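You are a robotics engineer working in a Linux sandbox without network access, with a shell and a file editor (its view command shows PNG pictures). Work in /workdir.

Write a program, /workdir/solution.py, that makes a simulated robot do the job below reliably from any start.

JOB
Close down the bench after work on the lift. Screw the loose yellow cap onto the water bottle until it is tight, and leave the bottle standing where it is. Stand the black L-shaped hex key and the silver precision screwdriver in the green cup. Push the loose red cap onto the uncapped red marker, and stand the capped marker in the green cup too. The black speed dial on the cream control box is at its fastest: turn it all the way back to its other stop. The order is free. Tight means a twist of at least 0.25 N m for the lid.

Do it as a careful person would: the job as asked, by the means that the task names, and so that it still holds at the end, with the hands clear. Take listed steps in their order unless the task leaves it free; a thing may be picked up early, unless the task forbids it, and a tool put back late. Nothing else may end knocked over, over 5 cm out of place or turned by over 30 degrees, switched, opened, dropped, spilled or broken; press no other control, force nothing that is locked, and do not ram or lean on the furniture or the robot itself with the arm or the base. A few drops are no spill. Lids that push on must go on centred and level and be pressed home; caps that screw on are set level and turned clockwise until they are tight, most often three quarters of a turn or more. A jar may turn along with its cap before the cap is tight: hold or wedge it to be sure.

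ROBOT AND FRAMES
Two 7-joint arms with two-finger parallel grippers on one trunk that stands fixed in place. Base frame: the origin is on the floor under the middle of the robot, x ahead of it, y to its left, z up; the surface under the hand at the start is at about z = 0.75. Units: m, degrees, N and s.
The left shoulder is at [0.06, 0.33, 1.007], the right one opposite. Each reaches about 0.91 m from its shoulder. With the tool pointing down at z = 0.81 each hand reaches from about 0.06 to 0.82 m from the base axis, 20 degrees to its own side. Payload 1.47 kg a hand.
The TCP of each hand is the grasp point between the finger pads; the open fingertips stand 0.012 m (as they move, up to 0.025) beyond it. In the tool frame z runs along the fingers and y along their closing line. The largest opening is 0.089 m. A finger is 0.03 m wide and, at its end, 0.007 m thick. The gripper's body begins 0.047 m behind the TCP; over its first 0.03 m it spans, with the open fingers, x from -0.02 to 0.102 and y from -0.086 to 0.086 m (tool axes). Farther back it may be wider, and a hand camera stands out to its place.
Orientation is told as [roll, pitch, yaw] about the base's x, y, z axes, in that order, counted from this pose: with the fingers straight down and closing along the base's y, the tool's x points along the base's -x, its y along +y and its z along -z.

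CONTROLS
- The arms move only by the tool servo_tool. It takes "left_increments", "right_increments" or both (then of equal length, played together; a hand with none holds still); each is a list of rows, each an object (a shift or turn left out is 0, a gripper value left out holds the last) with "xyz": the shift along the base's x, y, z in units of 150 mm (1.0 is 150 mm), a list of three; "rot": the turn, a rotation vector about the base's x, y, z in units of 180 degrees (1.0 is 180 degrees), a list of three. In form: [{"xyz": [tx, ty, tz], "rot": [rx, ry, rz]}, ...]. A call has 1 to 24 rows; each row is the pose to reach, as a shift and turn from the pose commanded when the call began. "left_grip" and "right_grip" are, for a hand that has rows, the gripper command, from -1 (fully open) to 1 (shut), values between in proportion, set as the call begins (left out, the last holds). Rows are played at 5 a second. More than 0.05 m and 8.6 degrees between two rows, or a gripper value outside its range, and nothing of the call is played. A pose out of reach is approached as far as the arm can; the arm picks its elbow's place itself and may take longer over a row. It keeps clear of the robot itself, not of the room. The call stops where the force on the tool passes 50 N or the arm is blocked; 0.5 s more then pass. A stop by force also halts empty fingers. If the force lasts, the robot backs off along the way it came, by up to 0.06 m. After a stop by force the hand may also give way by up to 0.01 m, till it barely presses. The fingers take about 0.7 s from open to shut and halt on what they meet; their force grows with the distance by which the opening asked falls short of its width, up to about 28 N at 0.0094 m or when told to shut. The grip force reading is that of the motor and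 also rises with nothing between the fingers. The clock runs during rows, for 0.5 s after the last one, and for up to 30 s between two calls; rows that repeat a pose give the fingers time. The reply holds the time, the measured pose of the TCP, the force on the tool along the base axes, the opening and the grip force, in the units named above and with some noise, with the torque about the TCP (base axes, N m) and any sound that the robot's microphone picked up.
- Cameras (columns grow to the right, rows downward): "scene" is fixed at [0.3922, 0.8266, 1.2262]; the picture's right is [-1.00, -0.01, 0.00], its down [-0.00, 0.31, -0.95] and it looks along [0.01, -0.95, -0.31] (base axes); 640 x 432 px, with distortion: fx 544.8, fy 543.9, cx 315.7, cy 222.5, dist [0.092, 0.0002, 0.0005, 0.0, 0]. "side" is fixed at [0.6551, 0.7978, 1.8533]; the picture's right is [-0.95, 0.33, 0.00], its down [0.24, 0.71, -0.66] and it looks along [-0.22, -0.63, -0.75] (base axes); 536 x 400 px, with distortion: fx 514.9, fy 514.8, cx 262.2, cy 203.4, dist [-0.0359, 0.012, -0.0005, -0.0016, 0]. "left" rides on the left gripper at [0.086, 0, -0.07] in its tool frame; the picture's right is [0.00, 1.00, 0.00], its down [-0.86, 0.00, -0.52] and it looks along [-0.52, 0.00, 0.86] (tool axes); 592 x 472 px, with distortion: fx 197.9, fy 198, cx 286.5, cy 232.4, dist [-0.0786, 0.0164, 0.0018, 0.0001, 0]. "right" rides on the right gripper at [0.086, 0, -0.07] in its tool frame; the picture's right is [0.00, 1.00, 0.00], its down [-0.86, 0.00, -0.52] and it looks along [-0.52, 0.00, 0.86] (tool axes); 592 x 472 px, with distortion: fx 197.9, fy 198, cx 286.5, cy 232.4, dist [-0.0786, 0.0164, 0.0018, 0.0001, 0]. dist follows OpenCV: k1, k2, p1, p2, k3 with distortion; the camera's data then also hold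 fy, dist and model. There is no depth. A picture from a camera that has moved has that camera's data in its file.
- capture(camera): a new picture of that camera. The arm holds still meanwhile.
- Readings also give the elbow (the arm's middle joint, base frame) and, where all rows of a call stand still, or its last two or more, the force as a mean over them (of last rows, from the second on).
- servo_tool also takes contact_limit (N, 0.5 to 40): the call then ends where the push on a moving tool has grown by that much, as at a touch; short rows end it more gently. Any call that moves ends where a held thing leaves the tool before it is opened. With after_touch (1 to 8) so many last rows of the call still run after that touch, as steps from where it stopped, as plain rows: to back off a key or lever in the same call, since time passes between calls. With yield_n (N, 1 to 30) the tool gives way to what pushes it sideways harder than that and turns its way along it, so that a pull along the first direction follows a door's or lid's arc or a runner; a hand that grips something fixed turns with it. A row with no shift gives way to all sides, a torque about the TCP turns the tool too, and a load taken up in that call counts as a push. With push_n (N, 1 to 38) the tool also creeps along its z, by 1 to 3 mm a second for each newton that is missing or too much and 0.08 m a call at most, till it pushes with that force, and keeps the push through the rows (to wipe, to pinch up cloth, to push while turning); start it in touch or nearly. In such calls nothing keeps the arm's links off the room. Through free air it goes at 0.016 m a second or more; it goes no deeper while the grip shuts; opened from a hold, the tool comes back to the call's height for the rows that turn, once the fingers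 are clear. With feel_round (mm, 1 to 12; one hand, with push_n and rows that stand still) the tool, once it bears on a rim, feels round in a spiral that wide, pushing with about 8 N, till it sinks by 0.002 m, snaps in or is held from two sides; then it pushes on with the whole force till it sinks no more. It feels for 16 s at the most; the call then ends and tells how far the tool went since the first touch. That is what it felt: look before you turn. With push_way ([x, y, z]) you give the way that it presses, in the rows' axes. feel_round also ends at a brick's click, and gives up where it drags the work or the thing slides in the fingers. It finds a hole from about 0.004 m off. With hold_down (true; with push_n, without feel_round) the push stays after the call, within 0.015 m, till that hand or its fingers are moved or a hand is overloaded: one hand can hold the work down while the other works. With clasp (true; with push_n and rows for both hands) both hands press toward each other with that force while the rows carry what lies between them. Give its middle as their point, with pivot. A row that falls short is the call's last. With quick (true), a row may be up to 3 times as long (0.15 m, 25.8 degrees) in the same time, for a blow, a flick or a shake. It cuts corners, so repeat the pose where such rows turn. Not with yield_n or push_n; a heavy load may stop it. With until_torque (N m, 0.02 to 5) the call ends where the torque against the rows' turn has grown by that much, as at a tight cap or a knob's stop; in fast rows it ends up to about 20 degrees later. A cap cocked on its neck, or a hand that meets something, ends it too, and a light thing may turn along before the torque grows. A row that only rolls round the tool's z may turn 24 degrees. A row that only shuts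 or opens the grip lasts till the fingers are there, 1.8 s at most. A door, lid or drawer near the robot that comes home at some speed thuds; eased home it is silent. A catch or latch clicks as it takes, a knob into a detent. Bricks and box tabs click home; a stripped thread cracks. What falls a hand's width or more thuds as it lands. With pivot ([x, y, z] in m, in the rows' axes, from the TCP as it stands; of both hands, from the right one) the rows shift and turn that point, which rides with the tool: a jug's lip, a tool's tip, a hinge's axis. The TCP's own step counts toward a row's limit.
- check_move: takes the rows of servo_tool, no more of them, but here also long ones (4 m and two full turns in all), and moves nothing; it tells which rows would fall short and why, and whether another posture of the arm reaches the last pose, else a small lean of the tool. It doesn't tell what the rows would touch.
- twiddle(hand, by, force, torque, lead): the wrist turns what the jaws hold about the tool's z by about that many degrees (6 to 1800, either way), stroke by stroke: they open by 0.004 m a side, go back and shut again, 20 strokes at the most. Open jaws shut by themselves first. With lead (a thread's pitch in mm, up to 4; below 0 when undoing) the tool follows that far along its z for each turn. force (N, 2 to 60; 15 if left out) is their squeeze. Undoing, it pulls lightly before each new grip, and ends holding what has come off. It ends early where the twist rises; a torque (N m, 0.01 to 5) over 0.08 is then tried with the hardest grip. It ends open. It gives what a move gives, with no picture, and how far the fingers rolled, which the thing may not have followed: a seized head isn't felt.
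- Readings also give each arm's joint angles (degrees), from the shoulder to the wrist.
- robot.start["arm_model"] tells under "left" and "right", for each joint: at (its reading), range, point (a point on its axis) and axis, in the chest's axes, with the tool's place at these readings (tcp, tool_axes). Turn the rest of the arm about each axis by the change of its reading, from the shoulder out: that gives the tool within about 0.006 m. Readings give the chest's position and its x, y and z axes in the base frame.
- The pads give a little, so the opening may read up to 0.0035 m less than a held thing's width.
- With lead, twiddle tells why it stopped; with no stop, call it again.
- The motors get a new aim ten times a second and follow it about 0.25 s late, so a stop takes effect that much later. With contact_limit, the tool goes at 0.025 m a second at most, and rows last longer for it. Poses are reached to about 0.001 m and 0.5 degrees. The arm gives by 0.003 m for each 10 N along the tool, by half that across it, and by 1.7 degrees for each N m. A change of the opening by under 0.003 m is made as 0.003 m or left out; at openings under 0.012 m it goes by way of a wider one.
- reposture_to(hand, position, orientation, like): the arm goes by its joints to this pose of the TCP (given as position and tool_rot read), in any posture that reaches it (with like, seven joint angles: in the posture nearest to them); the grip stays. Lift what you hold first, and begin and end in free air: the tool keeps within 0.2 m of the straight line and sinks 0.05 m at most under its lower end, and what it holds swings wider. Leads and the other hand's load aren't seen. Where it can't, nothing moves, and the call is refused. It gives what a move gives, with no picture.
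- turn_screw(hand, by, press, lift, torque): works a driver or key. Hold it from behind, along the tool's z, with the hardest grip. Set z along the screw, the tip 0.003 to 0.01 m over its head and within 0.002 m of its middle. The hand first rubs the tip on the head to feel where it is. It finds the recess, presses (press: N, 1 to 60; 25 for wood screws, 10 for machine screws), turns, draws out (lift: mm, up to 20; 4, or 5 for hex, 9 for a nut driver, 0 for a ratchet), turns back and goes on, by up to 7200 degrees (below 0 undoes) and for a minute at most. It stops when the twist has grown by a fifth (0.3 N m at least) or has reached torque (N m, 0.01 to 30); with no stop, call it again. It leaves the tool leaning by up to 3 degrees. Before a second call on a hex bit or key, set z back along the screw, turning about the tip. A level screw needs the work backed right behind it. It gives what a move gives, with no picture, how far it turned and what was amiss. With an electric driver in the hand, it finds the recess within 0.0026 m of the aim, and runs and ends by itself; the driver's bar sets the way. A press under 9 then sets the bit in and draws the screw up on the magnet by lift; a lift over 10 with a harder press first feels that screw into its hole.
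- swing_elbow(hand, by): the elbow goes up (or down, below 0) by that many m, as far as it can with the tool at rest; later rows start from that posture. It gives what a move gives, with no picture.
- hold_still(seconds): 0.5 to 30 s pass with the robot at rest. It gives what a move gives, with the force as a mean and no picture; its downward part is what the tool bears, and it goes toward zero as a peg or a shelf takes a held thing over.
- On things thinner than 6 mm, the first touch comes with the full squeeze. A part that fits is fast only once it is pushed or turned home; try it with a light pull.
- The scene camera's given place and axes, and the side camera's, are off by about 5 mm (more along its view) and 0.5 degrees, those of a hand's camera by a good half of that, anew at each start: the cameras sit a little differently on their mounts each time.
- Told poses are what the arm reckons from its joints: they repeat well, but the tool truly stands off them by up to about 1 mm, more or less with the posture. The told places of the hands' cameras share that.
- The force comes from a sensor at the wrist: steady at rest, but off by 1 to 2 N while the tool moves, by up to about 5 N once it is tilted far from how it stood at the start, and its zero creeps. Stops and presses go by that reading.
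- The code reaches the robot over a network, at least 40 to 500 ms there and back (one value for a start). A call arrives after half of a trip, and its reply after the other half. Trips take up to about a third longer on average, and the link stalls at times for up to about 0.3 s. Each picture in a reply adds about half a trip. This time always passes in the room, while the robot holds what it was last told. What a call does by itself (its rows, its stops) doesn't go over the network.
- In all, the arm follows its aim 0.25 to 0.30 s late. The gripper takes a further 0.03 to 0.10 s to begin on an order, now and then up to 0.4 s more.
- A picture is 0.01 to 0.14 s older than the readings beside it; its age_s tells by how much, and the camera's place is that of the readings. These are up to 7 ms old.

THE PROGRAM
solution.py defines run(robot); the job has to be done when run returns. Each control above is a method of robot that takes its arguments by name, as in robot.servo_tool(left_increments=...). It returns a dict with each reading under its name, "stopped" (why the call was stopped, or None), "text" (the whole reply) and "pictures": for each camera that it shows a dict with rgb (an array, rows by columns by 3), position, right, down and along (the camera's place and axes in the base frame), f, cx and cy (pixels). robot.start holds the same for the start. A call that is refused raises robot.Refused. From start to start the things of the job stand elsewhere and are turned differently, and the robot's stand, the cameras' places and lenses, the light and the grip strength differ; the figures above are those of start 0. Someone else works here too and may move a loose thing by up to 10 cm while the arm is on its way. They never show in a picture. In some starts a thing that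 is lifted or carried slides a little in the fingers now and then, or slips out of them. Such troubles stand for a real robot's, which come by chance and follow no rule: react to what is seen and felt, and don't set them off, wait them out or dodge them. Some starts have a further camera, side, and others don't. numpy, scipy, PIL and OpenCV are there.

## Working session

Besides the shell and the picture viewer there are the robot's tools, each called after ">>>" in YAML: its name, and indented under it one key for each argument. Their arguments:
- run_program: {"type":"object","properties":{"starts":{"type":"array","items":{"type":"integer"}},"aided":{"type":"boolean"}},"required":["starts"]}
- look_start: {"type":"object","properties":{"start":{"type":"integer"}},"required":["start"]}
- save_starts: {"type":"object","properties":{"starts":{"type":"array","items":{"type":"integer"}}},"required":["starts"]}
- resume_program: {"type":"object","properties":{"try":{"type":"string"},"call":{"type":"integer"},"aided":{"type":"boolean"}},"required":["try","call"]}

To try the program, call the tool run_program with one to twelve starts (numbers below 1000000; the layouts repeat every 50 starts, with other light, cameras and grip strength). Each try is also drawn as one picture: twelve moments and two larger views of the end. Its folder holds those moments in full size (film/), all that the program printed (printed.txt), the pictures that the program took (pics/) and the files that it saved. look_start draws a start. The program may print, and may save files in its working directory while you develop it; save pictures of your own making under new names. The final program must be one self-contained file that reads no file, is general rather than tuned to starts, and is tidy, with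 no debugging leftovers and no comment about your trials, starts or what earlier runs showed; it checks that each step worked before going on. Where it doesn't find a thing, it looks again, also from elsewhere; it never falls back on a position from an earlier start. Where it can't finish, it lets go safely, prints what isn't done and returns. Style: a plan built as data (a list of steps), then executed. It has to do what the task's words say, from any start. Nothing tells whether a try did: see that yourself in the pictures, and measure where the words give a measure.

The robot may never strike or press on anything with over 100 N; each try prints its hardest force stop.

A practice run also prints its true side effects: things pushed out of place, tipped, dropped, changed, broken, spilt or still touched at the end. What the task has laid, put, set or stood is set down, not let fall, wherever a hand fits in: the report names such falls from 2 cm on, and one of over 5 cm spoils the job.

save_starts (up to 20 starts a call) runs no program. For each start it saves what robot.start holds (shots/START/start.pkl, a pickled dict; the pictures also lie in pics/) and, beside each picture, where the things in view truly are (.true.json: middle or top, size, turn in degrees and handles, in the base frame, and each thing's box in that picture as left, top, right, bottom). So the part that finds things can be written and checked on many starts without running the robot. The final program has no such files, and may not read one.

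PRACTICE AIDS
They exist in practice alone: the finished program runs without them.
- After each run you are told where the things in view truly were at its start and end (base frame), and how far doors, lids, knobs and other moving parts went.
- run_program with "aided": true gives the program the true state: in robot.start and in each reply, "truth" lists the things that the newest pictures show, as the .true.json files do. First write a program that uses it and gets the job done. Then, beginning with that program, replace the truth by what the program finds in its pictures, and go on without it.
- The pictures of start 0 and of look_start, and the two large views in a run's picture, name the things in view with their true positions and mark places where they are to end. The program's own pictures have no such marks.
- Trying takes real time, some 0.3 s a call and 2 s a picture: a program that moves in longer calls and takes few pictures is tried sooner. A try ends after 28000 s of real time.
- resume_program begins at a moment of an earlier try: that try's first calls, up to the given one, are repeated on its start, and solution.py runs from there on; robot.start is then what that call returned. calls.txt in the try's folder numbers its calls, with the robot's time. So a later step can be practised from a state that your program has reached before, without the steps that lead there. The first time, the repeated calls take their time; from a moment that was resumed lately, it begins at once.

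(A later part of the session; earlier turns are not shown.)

```bash
cd /workdir; cat src/d_motion.py; grep -h "contact_limit': 3.0" runs/036_*/log.txt | cut -c1-200 | head -40
```

```text
# ---------------------------------------------------------------- the robot's controls

def rows_of(shifts, spins):
    return [{"xyz": (shift / 0.15).tolist(), "rot": (spin / np.pi).tolist()} for shift, spin in zip(shifts, spins)]


class Rig:
    """The robot's controls and readings, in terms of poses."""

    def __init__(self, robot):
        self.robot, self.state, self.heard = robot, dict(robot.start), ""
        self.arms = {hand: Arm(robot.start, hand) for hand in HANDS}

    def call(self, name, **arguments):
        try:
            reply = getattr(self.robot, name)(**arguments)
        except self.robot.Refused as refusal:
            raise Trouble(f"{name} was refused: {refusal}") from None
        self.state.update(reply)
        self.heard += str(reply.get("heard", ""))
        return reply

    def pose(self, hand):
        return reading_to_pose(self.state[hand + "_position"], self.state[hand + "_tool_rot"])

    def joints(self, hand):
        return np.radians(self.state[hand + "_joint angles"])

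    def opening(self, hand):
        return self.state[hand + "_opening"]

    def force(self, hand):
        return np.array(self.state[hand + "_ft_force"])

    def moment(self, hand):
        return np.array(self.state[hand + "_moment"])

    def picture(self, hand):
        return self.call("capture", camera=hand)["pictures"][hand]

    def play(self, hand, path, opening=None, **options):
        """Plays the poses as rows, and tells why if it was stopped on the way."""
        if opening is not None:
            options[hand + "_grip"] = float(np.clip(1 - 2 * opening / FULL_OPEN, -1, 1))
        base = self.pose(hand)
        for first in range(0, len(path), 24):
            poses = path[first:first + 24]
            options[hand + "_increments"] = rows_of(*difference(base, poses))
            reply = self.call("servo_tool", **options)
            stopped = reply["stopped"] or next((note for note in reply if "leant on something" in note), "")
            if stopped:
                return stopped
            base = poses[-1]
        return ""

    def gets_through(self, hand, path):
        """Whether the robot itself finds that the arm can follow the path."""
        shifts, spins = difference(self.pose(hand), path)
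        for k in range(1, len(path)):
            spins[k] += 2 * np.pi * unit(spins[k]) * np.round((spins[k - 1] - spins[k]) @ unit(spins[k]) / (2 * np.pi))
        picks = np.linspace(len(path) - 1, 0, min(len(path), 24)).astype(int)[::-1]
        reply = self.call("check_move", **{hand + "_increments": rows_of(shifts[picks], spins[picks])})
        return hand + " hand would fall short" not in reply

    def reposture(self, hand, T, posture):
        """Swings the arm into the posture; False if the robot finds no way there."""
        position, orientation = pose_to_reading(T)
        try:
            return not self.call("reposture_to", hand=hand, position=position, orientation=orientation,
                                 like=np.degrees(posture).tolist())["stopped"]
        except Trouble:
            return False

    def spheres(self, hand):
        """Spheres that fill the arm and its hand."""
        return np.concatenate([moved_spheres(self.pose(hand), gripper_spheres(self.opening(hand))),
                               self.arms[hand].link_spheres(self.joints(hand)[None])[0]])


# ---------------------------------------------------------------- keeping clear

ALOFT = 1.15            # from this height of the TCP on, an arm may swing freely over all that is on the bench


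def skin(spheres, count=120):
    """Points all over the spheres; one without a radius is a point."""
    height = np.linspace(-1, 1, count)[:, None]
    ball = heading(137.508 * np.arange(count)) * np.sqrt(1 - height ** 2) + height * Z
    thick = spheres[spheres[:, 3] > 0]
    skins = thick[:, None, :3] + thick[:, None, 3:] * ball
    return np.concatenate([spheres[spheres[:, 3] == 0, :3], skins.reshape(-1, 3)])


def least_gap(first, second):
    """The least gap between two sets of spheres, for each pair of stacked sets."""
    distance = np.linalg.norm(first[..., :, None, :3] - second[..., None, :, :3], axis=-1)
    return (distance - first[..., :, None, 3] - second[..., None, :, 3]).min((-1, -2))


class Space:
    """What one arm has to keep clear of, with its fingers at some opening and maybe a load between them."""

    def __init__(self, arm, obstacles, opening, load=None):
        self.arm, self.tree = arm, cKDTree(obstacles, balanced_tree=False)
        self.hand = gripper_spheres(opening)
        self.body = self.hand[self.hand[:, 3] > 0.01]
        self.all = self.hand if load is None else np.concatenate([self.hand, load])

    def gaps(self, spheres):
        distance = self.tree.query(spheres[..., :3], distance_upper_bound=0.12)[0]
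        return np.minimum(distance - spheres[..., 3], 0.04).min(-1)

    def hand_gaps(self, poses):
        """The gap round the hand and its load; fingers and load may reach down to the bench."""
        body = moved_spheres(poses, self.body)
        over_bench = body[..., 2] - body[..., 3] - TABLE
        from_base = np.linalg.norm(body[..., :2] - self.arm.shoulder[:2], axis=-1) - body[..., 3] - 0.09
        return np.minimum(self.gaps(moved_spheres(poses, self.all)), np.minimum(over_bench, from_base).min(-1))

    def link_gaps(self, postures):
        links = self.arm.link_spheres(postures)
        return np.minimum(self.gaps(links), (links[..., 2] - links[..., 3]).min(-1) - TABLE)

    def lowest(self, poses):
        spheres = moved_spheres(poses, self.all)
        return (spheres[..., 2] - spheres[..., 3]).min(-1)

    def merits(self, poses, need=0.004):
        """How roomy and comfortable each pose is for the arm; minus infinity where it can't be used."""
        merits, gaps = np.full(len(poses), -np.inf), self.hand_gaps(poses)
        free = np.flatnonzero(gaps > need)
        if len(free):
            postures, comfort = self.arm.solve(poses[free])
            usable = (comfort > 0) & (self.link_gaps(postures) > 0.015)
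            merits[free[usable]] = (120 * np.minimum(gaps[free], 0.014) + 3 * np.minimum(comfort, 0.35))[usable]
        return merits

    def is_free(self, path, need):
        fine = [between(A, B, 0.012, 4.0) for A, B in zip(path, path[1:])]
        return self.hand_gaps(np.concatenate([path, *fine])).min() >= need

    def passage(self, posture, *paths):
        """The arm's postures along the paths, or None if it would not get through or its links would touch."""
        postures = self.arm.follow(posture, np.concatenate(paths))
        need = min(0.01, self.link_gaps(posture[None])[0] - 0.003)
        return postures if postures is not None and self.link_gaps(postures).min() > need else None

    def joint_path(self, start, end):
        """Rows that take the arm evenly by its joints from one posture to another."""
        poses = self.arm.forward(np.linspace(start, end, 300))[0]
        shift, spin = difference(poses[:-1], poses[1:])
        length = np.cumsum(np.maximum(np.linalg.norm(shift, axis=1) / 0.04, np.linalg.norm(spin, axis=1) / 0.125))
        marks = np.linspace(0, length[-1], 2 + int(length[-1]))[1:]
        return poses[1 + np.minimum(np.searchsorted(length, marks), len(length) - 1)]

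    def route(self, start, posture, goal, onward, most_drift):
        """Rows up, across and down to the goal, from where the arm can go onward; None if there are none.

        The servo lets the elbow drift round on the way; it may end that far (radians) from its top.
        """
        def raised(T, level, pull):
            rise = max(0.0, level - self.lowest(T))
            return shifted(T, rise * Z + min(pull, rise) * unit((self.arm.shoulder - T[:3, 3]) * (1, 1, 0)))

        ends = self.hand_gaps(np.array([start, goal]))
        needs, floor = np.minimum(ends - 0.002, 0.004), min(self.lowest(start), self.lowest(goal)) - 0.01
        across = 0.02 if len(self.all) == len(self.hand) else 0.03
        for level, pull in [(0.0, 0.0), *itertools.product((0.82, 0.9, 1.0, 1.06, 1.14), (0.0, 0.1))]:
            up, over = raised(start, level, pull), raised(goal, level, pull)
            rise, fall = between(start, up), between(over, goal)
            if not (self.is_free(np.array([start, up]), needs[0]) and self.is_free(np.array([over, goal]), needs[1])):
                continue
            risen, (wanted, comfort) = self.arm.follow(posture, rise), self.arm.solve(over[None])
            if risen is None or comfort[0] < -0.1:
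                continue
            short = np.linalg.norm(difference(up, over)[0]) < 0.04
            need = min(across, self.hand_gaps(np.array([up, over])).min() - 0.002) if short else across
            for middle in (between(up, over), self.joint_path(risen[-1], wanted[0])):
                if self.lowest(middle).min() < floor or not self.is_free(np.array([up, *middle]), max(need, 0.002)):
                    continue
                path = np.array([*rise, up, *middle, over, *fall, goal])
                postures = self.passage(posture, path, onward)
                arrived = None if postures is None else postures[len(path) - 1]
                if arrived is not None and self.arm.comfort(arrived) > -0.03 and abs(arrived[2]) < most_drift:
                    return path
        return None

    def way_aloft(self, T, posture):
        """Rows from T to where the arm may swing freely, and its posture there; None if there are none."""
        need, inward = min(self.hand_gaps(T) - 0.002, 0.004), (self.arm.shoulder - T[:3, 3]) * (1, 1, 0)
        height = ALOFT + max(0.0, np.linalg.norm(self.all[len(self.hand):, :3], axis=1).max(initial=0.0) - 0.11)
        upright = Rotation.align_vectors([-Z], [T[:3, 2]])[0].as_rotvec()
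        for first, pull, part in itertools.product((0.08, 0.2, 0.02), (0.0, 0.5, 1.0), (0.0, 0.5, 1.0)):
            low = shifted(T, first * Z)
            place = low[:3, 3] + pull * (inward - 0.4 * unit(inward)) + max(0.0, height - low[2, 3]) * Z
            high = pose(place, Rotation.from_rotvec(part * upright).as_matrix() @ T[:3, :3])
            path = np.array([T, *between(T, low), *between(low, high)])
            if self.is_free(path, need) and self.is_free(between(low, high)[-2:], 0.035):
                postures = self.passage(posture, path)
                if postures is not None:
                    return path, postures[-1]
        return None

    def detour(self, start, posture, goal, onward):
        """Rows aloft, a posture to swing into there, and rows from it down to the goal; None if there are none."""
        wanted, comfort = self.arm.solve(goal[None])
        if comfort[0] > -0.03 and self.passage(wanted[0], goal[None], onward) is not None:
            down = self.way_aloft(goal, wanted[0])
            up = down and self.way_aloft(start, posture)
            if up:
                return up[0], down[1], down[0][::-1]
        return None


def best_first(merits, count):
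    order = np.argsort(-merits)[:count]
    return order[np.isfinite(merits[order])]


def straddle(point, camera_side, lean, roll, opening, gap):
    """Tool poses with the fingers astride a level bar through the point, their lowest corner at the height gap.

    The bar runs toward camera_side; the fingers lean along it and roll round it.
    """
    camera_side, lean, roll = np.broadcast_arrays(camera_side, lean, roll)
    upright = turn(Z, camera_side) @ turn(X, roll)
    T = upright @ tool((0, 0, 0), 0.0, lean)
    anchor = np.stack([-0.015 * np.clip(lean / 15, -1, 1), 0 * lean, 0 * lean + fingertip(opening)], -1)
    T = shifted(T, point - (T[..., :3, :3] @ anchor[..., None])[..., 0])
    lowest = apply(T, finger_corners(opening))[..., 2].min(-1)
    return shifted(T, upright[..., :3, 2] * ((gap - lowest) / upright[..., 2, 2])[..., None])
 44   110     . r 13 rows {'contact_limit': 3.0} -> [455.1, 172.5, 993.4] op 31.7 F [-0.2, -0.3, 0.5] M [0.05, -0.02, 0.0] stopped in row 4 (right hand): the force  []
217   509    . l 12 rows {'contact_limit': 3.0} -> [575.3, 70.6, 943.5] op 17.9 F [0.1, 0.0, 0.8] M [0.03, -0.02, -0.01] stopped in row 5 (left hand): the force   []
 47   107     . r 13 rows {'contact_limit': 3.0} -> [491.0, -60.5, 992.6] op 31.6 F [-0.2, -0.2, 0.4] M [0.01, -0.02, 0.01] stopped in row 6 (right hand): the force  []
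 48   108     . r 13 rows {'contact_limit': 3.0} -> [484.0, -30.7, 993.2] op 31.6 F [0.2, 0.1, 0.0] M [-0.02, 0.03, -0.01] stopped in row 3 (right hand): the force  []
 49   132     . r 13 rows {'contact_limit': 3.0} -> [568.6, -301.6, 993.8] op 31.4 F [0.2, -0.1, -0.1] M [0.01, 0.02, 0.0] stopped in row 6 (right hand): the force  []
103   249      . l 3 rows {'contact_limit': 3.0} -> [487.6, 382.2, 775.3] op 5.9 F [0.1, -0.4, -1.0] M [0.05, -0.01, 0.01] stopped in row 2 (left hand): the force   []
 46   120     . r 13 rows {'contact_limit': 3.0} -> [463.4, -98.3, 992.8] op 31.6 F [-0.3, 1.2, -0.5] M [0.03, -0.12, 0.0] stopped in row 6 (right hand): the force  []
136   353    . l 22 rows {'contact_limit': 3.0} -> [498.7, 306.8, 960.9] op 16.0 F [-0.2, 1.4, -1.3] M [0.08, 0.1, 0.09] stopped in row 7 (left hand): the force   []
 46   114     . r 13 rows {'contact_limit': 3.0} -> [320.6, -209.3, 993.6] op 31.2 F [-0.2, 0.0, 0.5] M [-0.02, -0.02, 0.0] stopped in row 6 (right hand): the force  []
 46   102     . r 13 rows {'contact_limit': 3.0} -> [514.7, -294.5, 992.5] op 31.6 F [-0.4, 0.3, 0.2] M [-0.05, -0.04, -0.01] stopped in row 7 (right hand): the force  []
175   340      . l 3 rows {'contact_limit': 3.0} -> [425.6, 367.6, 778.0] op 6.0 F [-1.8, -0.3, 0.5] M [-0.05, -0.21, -0.14] stopped in row 2 (left hand): the force   []
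 46   100     . r 13 rows {'contact_limit': 3.0} -> [538.0, 10.4, 986.6] op 31.3 F [-0.2, -0.8, 0.8] M [0.01, 0.07, 0.0] stopped in row 12 (right hand): the forc  []
```

```bash
cd /workdir; grep -n "contact_limit': 3.0" runs/036_*/log.txt | grep -v "op 31\|op 5\|op 6" | cut -c1-180; W=190 dev/L 036_start107 "^12[0-9] " 60
```

```text
runs/036_start103/log.txt:107:217   509    . l 12 rows {'contact_limit': 3.0} -> [575.3, 70.6, 943.5] op 17.9 F [0.1, 0.0, 0.8] M [0.03, -0.02, -0.01] stopped in row 5 (left hand):
runs/036_start107/log.txt:68:136   353    . l 22 rows {'contact_limit': 3.0} -> [498.7, 306.8, 960.9] op 16.0 F [-0.2, 1.4, -1.3] M [0.08, 0.1, 0.09] stopped in row 7 (left hand): 
122  325  close_in left screwdriver
123  325  refit screwdriver at [326,-129,758] err [-0.2,-1.8,-0.5] dyaw 0.3
126  330  refit screwdriver at [325,-129,758] err [-1.2,-2,-0.5] dyaw -0.2
129  337  . l 1 rows {left_grip: 1.0} -> [308.9,-145,781.8] op 16.0 F [-1.2,-0.5,-0.9] M [0.11,-0.2,0.01] 
130  340  aim_over_cup left
133  347  NO ROUTE right 0
133  347  load screwdriver match 0.49 at [490,308,956] err [-1,1.5,0.9] tilt 4/86 grip [89,-0,70] [-0.89,-0,-0.45]
133  347  refit cup at [499,299,800] err [-2.2,17.1,0] tilt 0/0
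136  353  . l 22 rows {cl: 3.0} -> [498.7,306.8,960.9] op 16.0 F [-0.2,1.4,-1.3] M [0.08,0.1,0.09] ST7 the force  []
137  355  aim_over_cup left
144  371  load screwdriver match 0.68 at [508,329,958] err [2.3,2.9,1.7] tilt 7/84 grip [88.2,-0.7,71.3] [-0.89,0,-0.45]
144  371  refit cup at [505,286,800] err [3.5,3.5,0] tilt 0/0
148  384  . l 14 rows {cl: 2.0} -> [504.2,285.2,865.3] op 16.0 F [-1.2,-0.3,-1.3] M [0.21,-0.23,-0.07] ST13 the force  []
151  389  check_in_cup screwdriver left
158  406  refit cup at [501,282,800] err [0.3,0.1,0] tilt 0/0
158  406  in cup screwdriver sure 0.72 at [517,288,840] err [0.5,1.1,2.6] tilt 3/90
158  406  in cup key sure 0.56 at [489,267,801] err [-0.8,-1.1,-0.4] tilt 8/83
158  406 cap_marker
158  406  take marker
162  420  close_in right marker
163  420  refit marker at [401,100,759] err [1.6,0,0] dyaw 0.1
166  425  refit marker at [379,147,759] err [0.5,0.2,0] dyaw 0.1
169  434  close_in right marker
170  434  refit marker at [378,147,759] err [0.1,0.4,0] dyaw 0.0
173  439  refit marker at [378,147,759] err [0.3,0.4,0] dyaw 0.0
176  446  . r 1 rows {right_grip: 1.0} -> [370.3,162.1,779.3] op 17.9 F [-0.7,-0.4,0.3] M [0.07,-0.12,0.04] 
177  448  take cap
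181  458  close_in left cap
182  458  refit cap at [320,261,773] err [0,0.2,0] tilt 0/0
185  463  refit cap at [320,261,773] err [0.3,0.1,0] tilt 0/0
188  470  . l 1 rows {left_grip: 1.0} -> [314.2,261.2,800.9] op 19.9 F [-0.2,0,-0.1] M [-0.01,-0.05,0.02] 
196  489  load marker match 0.82 at [613,63,857] err [1.4,0.5,0.1] tilt 50/48 grip [-44,0.2,11.5] [0.98,-0,0.19]
196  489  load cap match 0.87 at [590,143,932] err [2.1,-1.2,-1.1] tilt 49/49 grip [18.1,0.8,47.9] [-0.19,-0.02,-0.98]
196  489  cap in marker frame [-1.1,1.9,148.1] [-0.028,0.007,1]
199  493  cap in marker frame [-0.2,-0.2,125.7] [0.003,-0.003,1]
200  496  push_cap right left
200  496  gap 36.2
201  500  . l 21 rows {cl: 4.0} -> [585.7,128.6,918.8] op 19.9 F [-0.6,-2.1,2.1] M [0.49,-0.07,0.1] ST14 the force  []
201  500  gap 17.1
201  500  gap 17.1
204  502  load marker match 0.82 at [615,60,856] err [0.7,0.4,0.7] tilt 50/48 grip [-43.6,0.3,11] [0.98,-0,0.19]
204  502  load cap match 0.89 at [593,129,917] err [1.4,-1.2,-0.5] tilt 50/49 grip [17.7,1,47.6] [-0.19,-0.02,-0.98]
204  502  cap in marker frame [-0,0.1,130.6] [0.011,-0.004,1]
207  505  cap in marker frame [-0.4,0.1,125.1] [-0.002,0.002,1]
208  508  push_cap right left
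208  508  gap 35.7
209  513  gap -1.1
209  513  gap -1.1
210  516  . l 10 rows {push_n: 22,push_way: [0.23,-0.73,-0.64]} -> [596.8,103.7,896.5] op 19.9 F [-7,10.9,14.4] M [0.31,-0.13,0.07] None snap []
211  518  . l 6 rows {push_n: 4,push_way: [0.23,-0.73,-0.64]} -> [592.8,110.2,902.5] op 19.9 F [-3.5,3.8,7.4] M [0.5,-0.16,0.2] 
213  518  load marker match 0.74 at [618,56,853] err [0.6,0.6,1.8] tilt 49/49 grip [-43.2,0.3,12.1] [0.99,-0.01,0.16]
213  518  load cap match 0.83 at [607,92,884] err [1.8,-2.2,-1.3] tilt 51/49 grip [17,1.4,49.4] [-0.17,-0.04,-0.99]
213  518  cap in marker frame [0.2,-0.7,84.9] [-0.012,-0.025,1]
213  518  gap -4.1
213  518  keep_capped_marker right left
215  525 stand_in_cup capped marker
215  525  aim_over_cup left
225  550  load capped marker match 0.71 at [481,261,1003] err [1.5,1,1.2] tilt 6/7 grip [31.4,1.8,133.9] [-0.16,-0.01,-0.99]
225  550  refit cup at [503,283,800] err [2.2,0.6,0] tilt 0/0
230  565  . l 14 rows {cl: 2.0} -> [475.7,262,896.6] op 19.9 F [0.2,-0.3,0.3] M [0.01,-0.03,0.01] ST7 the force  []
```

```bash
cd /workdir; cat src/e_bench.py
```

```text
# ---------------------------------------------------------------- what is where, and getting about

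PARKED = {hand: tool((0.3, 0.52 * SIDE[hand], 1.08), 70.0 * SIDE[hand]) for hand in HANDS}
LOOKOUTS = [((0.42, 0.3, 1.05), 80.0), ((0.55, 0.16, 1.05), 10.0), ((0.36, 0.12, 1.05), 120.0),
            ((0.56, 0.4, 1.05), 30.0), ((0.33, 0.42, 1.05), -40.0), ((0.42, 0.1, 1.05), -30.0)]
HOVER = 0.07
TALL = ("bottle", "closed bottle", "cup")
WIDTHS = {"lid": 2 * LID_RADIUS, "cap": 2 * PEN_RADIUS, "marker": 2 * PEN_RADIUS, "capped marker": 2 * PEN_RADIUS,
          "key": 2 * KEY_RADIUS, "screwdriver": 0.015}


def near(T, name, reach=0.14):
    x, y, _ = at(T, SHAPES[name].middle)
    return x - reach, x + reach, y - reach, y + reach


def apart(name, A, B):
    """How far the thing's outline lies apart between two of its poses."""
    return np.linalg.norm(apply(A, SHAPES[name].outline) - apply(B, SHAPES[name].outline), axis=1).max()


class Bench:
    """Keeps track of the things, looks at them and moves the hands among them."""

    def __init__(self, robot):
        self.rig, self.random = Rig(robot), np.random.default_rng(0)
        self.loose = ["cup", "box", "bottle", "marker", "lid", "cap", "screwdriver", "key"]
        self.things, self.in_cup, self.held, self.fallen, self.lost = {}, {}, {}, set(), []
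        self.top, self.clutter, self.earlier, self.wood = None, np.zeros((0, 3)), [], dict.fromkeys(HANDS, WOOD)
        self.first_pictures = {hand: [robot.start["pictures"][hand]] for hand in HANDS}
        self.mounts = {hand: np.linalg.inv(self.rig.pose(hand)) @ told_camera(self.first_pictures[hand][0])
                       for hand in HANDS}
        self.first_stances = [self.stance(hand, self.first_pictures[hand][0]) for hand in HANDS]

    def carrier(self, name):
        return next((hand for hand, (load, _) in self.held.items() if load == name), None)

    def carried(self, hand):
        return self.rig.pose(hand) @ self.held[hand][1]

    def poses(self):
        """Where each thing is whose place is known."""
        in_cup = {name: self.things["cup"] @ T for name, T in self.in_cup.items() if "cup" in self.things}
        return {**self.things, **in_cup, **{name: self.carried(hand) for hand, (name, _) in self.held.items()}}

    def missing(self):
        return [name for name in self.loose if name not in self.poses() and name not in self.in_cup]

    def join(self, first, second, whole):
        """Notes that two things have become one."""
        self.loose = [name for name in self.loose if name not in (first, second)] + [whole]
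        self.things.pop(second, None)
        if first in self.things:
            self.things[whole] = self.things.pop(first)

    # ---- looking

    def stance(self, hand, picture):
        """A picture with the pose of its hand, and the pieces of that hand and of the other arm."""
        own, other = ([apply(self.rig.pose(h), piece) for piece in gripper_outlines(self.rig.opening(h))]
                      for h in (hand, OTHER[hand]))
        spheres = self.rig.spheres(OTHER[hand])
        other += [skin(sphere[None] * (1, 1, 1, 1.15), 40) for sphere in spheres[spheres[:, 3] > 0.02]]
        return hand, picture, self.rig.pose(hand), own, other

    def view(self, hand, picture, T, own, other):
        view = View(picture, T @ self.mounts[hand], self.wood[hand], other).hiding(before=own)
        view.cues()
        self.wood[hand] = view.wood
        if self.top is not None:
            view.back_with(self.top)
        return view

    def look(self, hand):
        return self.view(*self.stance(hand, self.rig.picture(hand)))

    def without_others(self, views, name=None, *beside):
        """The views without the robot and the known things, as far as they can hide or resemble the one named."""
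        poses, cues, cleared = self.poses(), SHAPES[name].cues if name else (), []
        parts = [(part.cue, apply(T, part.outline)) for other, T in poses.items()
                 if other != name and other not in beside for part in SHAPES[other].parts]
        for view in views:
            far = view.depth(apply(poses[name], SHAPES[name].outline)).mean() if name in poses else np.inf
            alike, before, behind = [], [], []
            for cue, piece in parts + [("", piece) for piece in view.other_arm]:
                (alike if cue in cues else behind if view.depth(piece).min() > far else before).append(piece)
            cleared.append(view.hiding(alike, before, behind))
        return cleared

    def refit(self, name, views, *beside):
        """Finds a thing again at or near its last place; forgets it if it is not there."""
        views, last = self.without_others(views, name, *beside), self.things.pop(name)
        T = search(name, views, self.top, self.earlier, near(last, name), last)
        if T is not None:
            self.things[name] = T
        return T

    def notice_changes(self, views, *but):
        """Follows any thing that the views show to have left its place."""
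        for name, last in list(self.things.items()):
            shape = SHAPES[name]
            clear = [] if name in but else self.without_others(views, name)
            if (any(patch.shares.min() > 0.5 for patch in patches_of(shape, last, clear, 0.9))
                    and match_of(shape, last, clear, 1.6) < 0.6 * shape.least_match):
                T = search(name, clear, self.top, self.earlier, near(last, name), last)
                self.things[name] = last if T is None else T

    def lookout_stances(self, lookout):
        (x, y, z), camera_side = lookout
        stances = []
        for hand in HANDS:
            goal = tool((x, y * SIDE[hand], z), camera_side * SIDE[hand])
            if hand not in self.held and self.go(hand, goal[None], FULL_OPEN) is not None:
                stances.append(self.stance(hand, self.rig.picture(hand)))
        return stances

    def first_views(self):
        """Looks over the bench, and learns from that how the cameras sit and where the bench ends."""
        stances = self.first_stances + self.lookout_stances(LOOKOUTS[0]) + self.lookout_stances(LOOKOUTS[1])
        for hand in HANDS:
            pictures = [picture for h, picture, *_ in stances if h == hand]
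            self.mounts[hand] = find_mount(pictures, self.mounts[hand], self.rig.opening(hand))
        views = [self.view(*stance) for stance in stances]
        self.top = find_bench_top(self.without_others(views))
        for view in views:
            view.back_with(self.top)
        return views

    def survey(self, lookalike=()):
        """Looks from one place after another until every loose thing is found, but not in the look-alike pieces."""
        first = self.top is None
        views, lookouts = (self.first_views(), LOOKOUTS[2:]) if first else ([], LOOKOUTS)
        for lookout in [None] * first + lookouts:
            if lookout:
                views += [self.view(*stance) for stance in self.lookout_stances(lookout)]
                self.notice_changes(views[-2:])
            for name in self.missing() if views else []:
                clear = [view.hiding(alike=lookalike) for view in self.without_others(views, name)]
                T = search(name, clear, self.top, self.earlier)
                if T is not None:
                    self.things[name] = T
                if T is not None and not self.earlier:
                    own = cKDTree(apply(T, SHAPES[name].spheres[:, :3]))
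                    self.clutter = self.clutter[own.query(self.clutter)[0] > 0.025]
            if not self.missing():
                break
        self.lost = self.missing()
        if first:
            views = self.without_others(views)
            self.clutter = np.concatenate([find_clutter(views), fence_of(self.top)])
            known = [piece for name, T in self.things.items() for piece in pieces_of(name, T)]
            self.earlier = [view.hiding(alike=known) for view in views[:6]] if not self.missing() else []

    def look_elsewhere(self, name):
        """Takes a thing that can't be got at for a look-alike, if it is then found in another place."""
        last, self.earlier = self.locate(name), []
        del self.things[name]
        self.survey(pieces_of(name, last))
        self.things.setdefault(name, last)

    def locate(self, name):
        if name not in self.things:
            self.survey()
        if name not in self.things:
            raise Trouble(f"the {name} is not to be seen")
        return self.things[name]

    def watch(self, hand, point, leans, distances, merit_of=None):
        """A view of the point from this hand, or None; merit_of tells how good each direction of sight is."""
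        sides, lean, distance = self.random.uniform(*np.transpose([(-180, 180), leans, distances]), (400, 3)).T
        poses = tool(point, sides, lean) @ pose(-distance[:, None] * Z)
        eyes = at(poses, self.mounts[hand][:3, 3])
        sights = unit(point - eyes)
        merits = self.space(hand).merits(poses, 0.03) - 8 * distance + (merit_of(sights) if merit_of else 0.0)
        tall = [self.rig.spheres(OTHER[hand])] + [moved_spheres(T, SHAPES[name].spheres[::20])
                                                  for name, T in self.things.items() if name in TALL]
        rays = np.pad(np.linspace(eyes, point, 8, axis=1)[:, :5], ((0, 0), (0, 0), (0, 1)))
        merits -= 4 * (least_gap(rays, np.concatenate(tall)) < 0.02)
        behind = point + sights * (TABLE - point[2]) / np.minimum(sights[:, 2:], -0.01)
        merits -= 3 * (inset(self.top, behind) < min(0.08, point[2] - TABLE))
        return None if self.go(hand, poses[best_first(merits, 6)], 0.06) is None else self.look(hand)

    def refit_load(self, hand, views, *beside):
        """Finds how the load really sits: it can have slid between the pads, or turned on them."""
        name, grip = self.held[hand]
        shape, plain = (SHAPES["lid in hand"], 0.65) if name == "lid" else (SHAPES[name], 0.8)
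        T, views = self.rig.pose(hand), self.without_others(views, name, *beside)
        pinch = pose((0, 0, fingertip(WIDTHS[name]) - 0.008))
        x, y, z = T[:3, :3].T

        def fit(slid):
            fitted = refine(shape, T @ slid, views, (0.002 * x, 0.0008 * y, 0.002 * z),
                            (0.008 * x, 0.05 * y, 0.008 * z), (np.linalg.inv(slid) @ pinch)[:3, 3])
            return match_of(shape, fitted, views), np.linalg.inv(T) @ fitted

        match, slid = fit(grip)
        if match < plain:
            slides = [pinch @ pose((dx, 0, dz)) @ turn(Y, angle) @ np.linalg.inv(pinch) @ grip
                      for dx, dz in ((0, 0), (-0.008, 0), (0.008, 0), (0, 0.008), (0, -0.008))
                      for angle in (0, -8, 8, -17, 17, -28, 28, -40, 40)]
            other = fit(max(slides, key=lambda slide: match_of(shape, T @ slide, views, 2.0)))
            match, slid = other if other[0] > match + 0.1 else (match, slid)
        if match > 0.7 * shape.least_match:
            self.held[hand] = name, slid
        return match

    # ---- moving

    def space(self, hand, leave_out=(), opening=None, loaded=True):
        """What this hand has to keep clear of, but for the things or the other hand that are left out."""
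        name, grip = self.held.get(hand, (None, None))
        base = np.r_[self.rig.arms[OTHER[hand]].shoulder, 0.0] + [(0, 0, 0, 0.155), (0, 0, -0.17, 0.1)]
        spheres = [moved_spheres(T, SHAPES[thing].spheres) for thing, T in self.poses().items()
                   if thing not in leave_out and thing != name]
        spheres += [base] + ([] if OTHER[hand] in leave_out else [self.rig.spheres(OTHER[hand])])
        load = None
        if name and loaded:
            load = moved_spheres(grip, SHAPES[name].spheres[::1 + len(SHAPES[name].spheres) // 60])
        return Space(self.rig.arms[hand], np.concatenate([skin(np.concatenate(spheres)), self.clutter]),
                     self.rig.opening(hand) if opening is None else opening, load)

    def check_loads(self):
        for hand, (name, _) in list(self.held.items()):
            if self.rig.opening(hand) < 0.45 * WIDTHS[name]:
                del self.held[hand]
                self.fallen.add(name)
                self.rig.call("hold_still", seconds=3.0)
                raise Trouble(f"the {name} slipped from the fingers")

    def play(self, hand, path, opening=None, **options):
        """Moves a hand, and makes sure afterwards that neither hand has lost its load."""
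        stopped = self.rig.play(hand, path, opening, **options)
        self.check_loads()
        return stopped

    def line(self, hand, goal, opening=None, step=0.04, **options):
        path = between(self.rig.pose(hand), goal, step)
        return self.play(hand, np.concatenate([path, path[-1:]]), opening, **options)

    def shift(self, hand, by, **options):
        return self.line(hand, shifted(self.rig.pose(hand), by), **options)

    def fingers(self, hand, opening):
        self.play(hand, self.rig.pose(hand)[None], opening)

    def release(self, hand, by=0.012):
        self.held.pop(hand, None)
        self.fingers(hand, self.rig.opening(hand) + by)

    def press(self, hand, way, force, rows=1, **options):
        self.play(hand, np.array([self.rig.pose(hand)] * rows), push_n=force, push_way=list(way), **options)

    def travel(self, hand, space, goal, onward, opening, most_drift):
        """Goes to the goal by rows, or with no most_drift by way of a swing aloft; False if there is no way."""
        start, posture = self.rig.pose(hand), self.rig.joints(hand)
        if most_drift:
            path = space.route(start, posture, goal, onward, most_drift)
            if path is None or not self.rig.gets_through(hand, np.concatenate([path, onward])):
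                return False
            stopped = self.play(hand, path, opening)
        else:
            legs = space.detour(start, posture, goal, onward)
            if legs is None or not self.rig.gets_through(hand, legs[0]):
                return False
            stopped = self.play(hand, legs[0], opening)
            swung = not stopped and self.rig.reposture(hand, legs[2][0], legs[1])
            self.check_loads()
            if not stopped and not (swung and self.rig.gets_through(hand, np.concatenate([legs[2], onward]))):
                return False
            stopped = stopped or self.play(hand, legs[2])
        shift, spin = difference(self.rig.pose(hand), goal)
        if stopped or np.linalg.norm(shift) > 0.008 or np.linalg.norm(spin) > 0.07:
            raise Trouble(f"the {hand} hand did not get through: {stopped or 'it fell short'}")
        return True

    def can_follow(self, hand, space, path):
        return space.passage(self.rig.joints(hand), path) is not None and self.rig.gets_through(hand, path)

    def get_clear(self, hand):
        """Moves a hand that is hemmed in to a freer place nearby; False if it is free as it is, or finds no way."""
        space, start = self.space(hand), self.rig.pose(hand)
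        aloft = space.way_aloft(start, self.rig.joints(hand))
        if aloft and self.rig.gets_through(hand, aloft[0]):
            return False
        sizes = self.random.random((800, 1))
        shifts = self.random.uniform((-0.2, -0.2, 0.02), (0.2, 0.2, 0.2), (800, 3)) * sizes
        spins = Rotation.from_rotvec(self.random.normal(0.0, 0.4, (800, 3)) * sizes).as_matrix()
        goals = pose(start[:3, 3] + shifts, spins @ start[:3, :3])
        merits = space.merits(goals) + 10 * shifts[:, 2] - 5 * shifts @ unit(start[:3, 3] - space.arm.shoulder)
        for goal in goals[best_first(merits, 300)]:
            path = between(start, goal, 0.02)
            if (space.is_free(np.array([start, goal]), min(0.004, space.hand_gaps(start) - 0.002))
                    and self.can_follow(hand, space, path)):
                return not self.play(hand, path, contact_limit=6.0)
        return False

    def go(self, hand, goals, opening=None, onward=lambda k: np.zeros((0, 4, 4))):
        """Takes the hand to the first of the goals to which there is a way; gives its number, or None."""
        manners = [(np.pi,), (None,)] if hand in self.held else [(1.0, None), (np.pi,)]
        for _ in range(4 if len(goals) else 0):
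            space = self.space(hand, opening=opening)
            for drifts, k in itertools.product(manners, range(len(goals))):
                if any(self.travel(hand, space, goals[k], onward(k), opening, drift) for drift in drifts):
                    return k
            if not self.get_clear(hand):
                break
        return None

    def park(self, hand):
        if np.linalg.norm(difference(self.rig.pose(hand), PARKED[hand])[0]) > 0.1:
            self.go(hand, shifted(PARKED[hand], np.array([0 * Z, 0.08 * Z, 0.08 * X])))

    def make_way(self, hand, point):
        """Leaves room for the other hand to work at the point. A load stays low, and well over the bench."""
        if hand not in self.held:
            return self.park(hand)
        space, now = self.space(hand), self.rig.pose(hand)
        x, y, spin = self.random.uniform((0.36, -0.1, -180), (0.68, 0.52, 180), (700, 3)).T
        poses = pose(np.stack([x, y * SIDE[hand], 0 * x], -1)) @ turn(Z, spin) @ pose(rotation=now[:3, :3])
        poses = np.concatenate([now[None], shifted(poses, (TABLE + HOVER - space.lowest(poses))[:, None] * Z)])
        lane = np.pad(np.linspace(self.rig.arms[OTHER[hand]].shoulder, point, 8), ((0, 0), (0, 1)))
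        arm = np.concatenate([moved_spheres(poses, space.all), space.arm.link_spheres(space.arm.solve(poses)[0])], 1)
        room = least_gap(arm * (1, 1, 0, 1), lane * (1, 1, 0, 1))
        shift, spin = difference(now, poses)
        merits = (space.merits(poses, 0.03) + 40 * np.minimum(room, 0.2) - 3 * np.linalg.norm(shift, axis=1)
                  - 0.4 * np.linalg.norm(spin, axis=1) - 3 * (inset(self.top, poses[:, :3, 3]) < 0.1))
        if room[0] < 0.18 and merits.argmax() > 0:
            self.go(hand, poses[best_first(merits, 4)])
```

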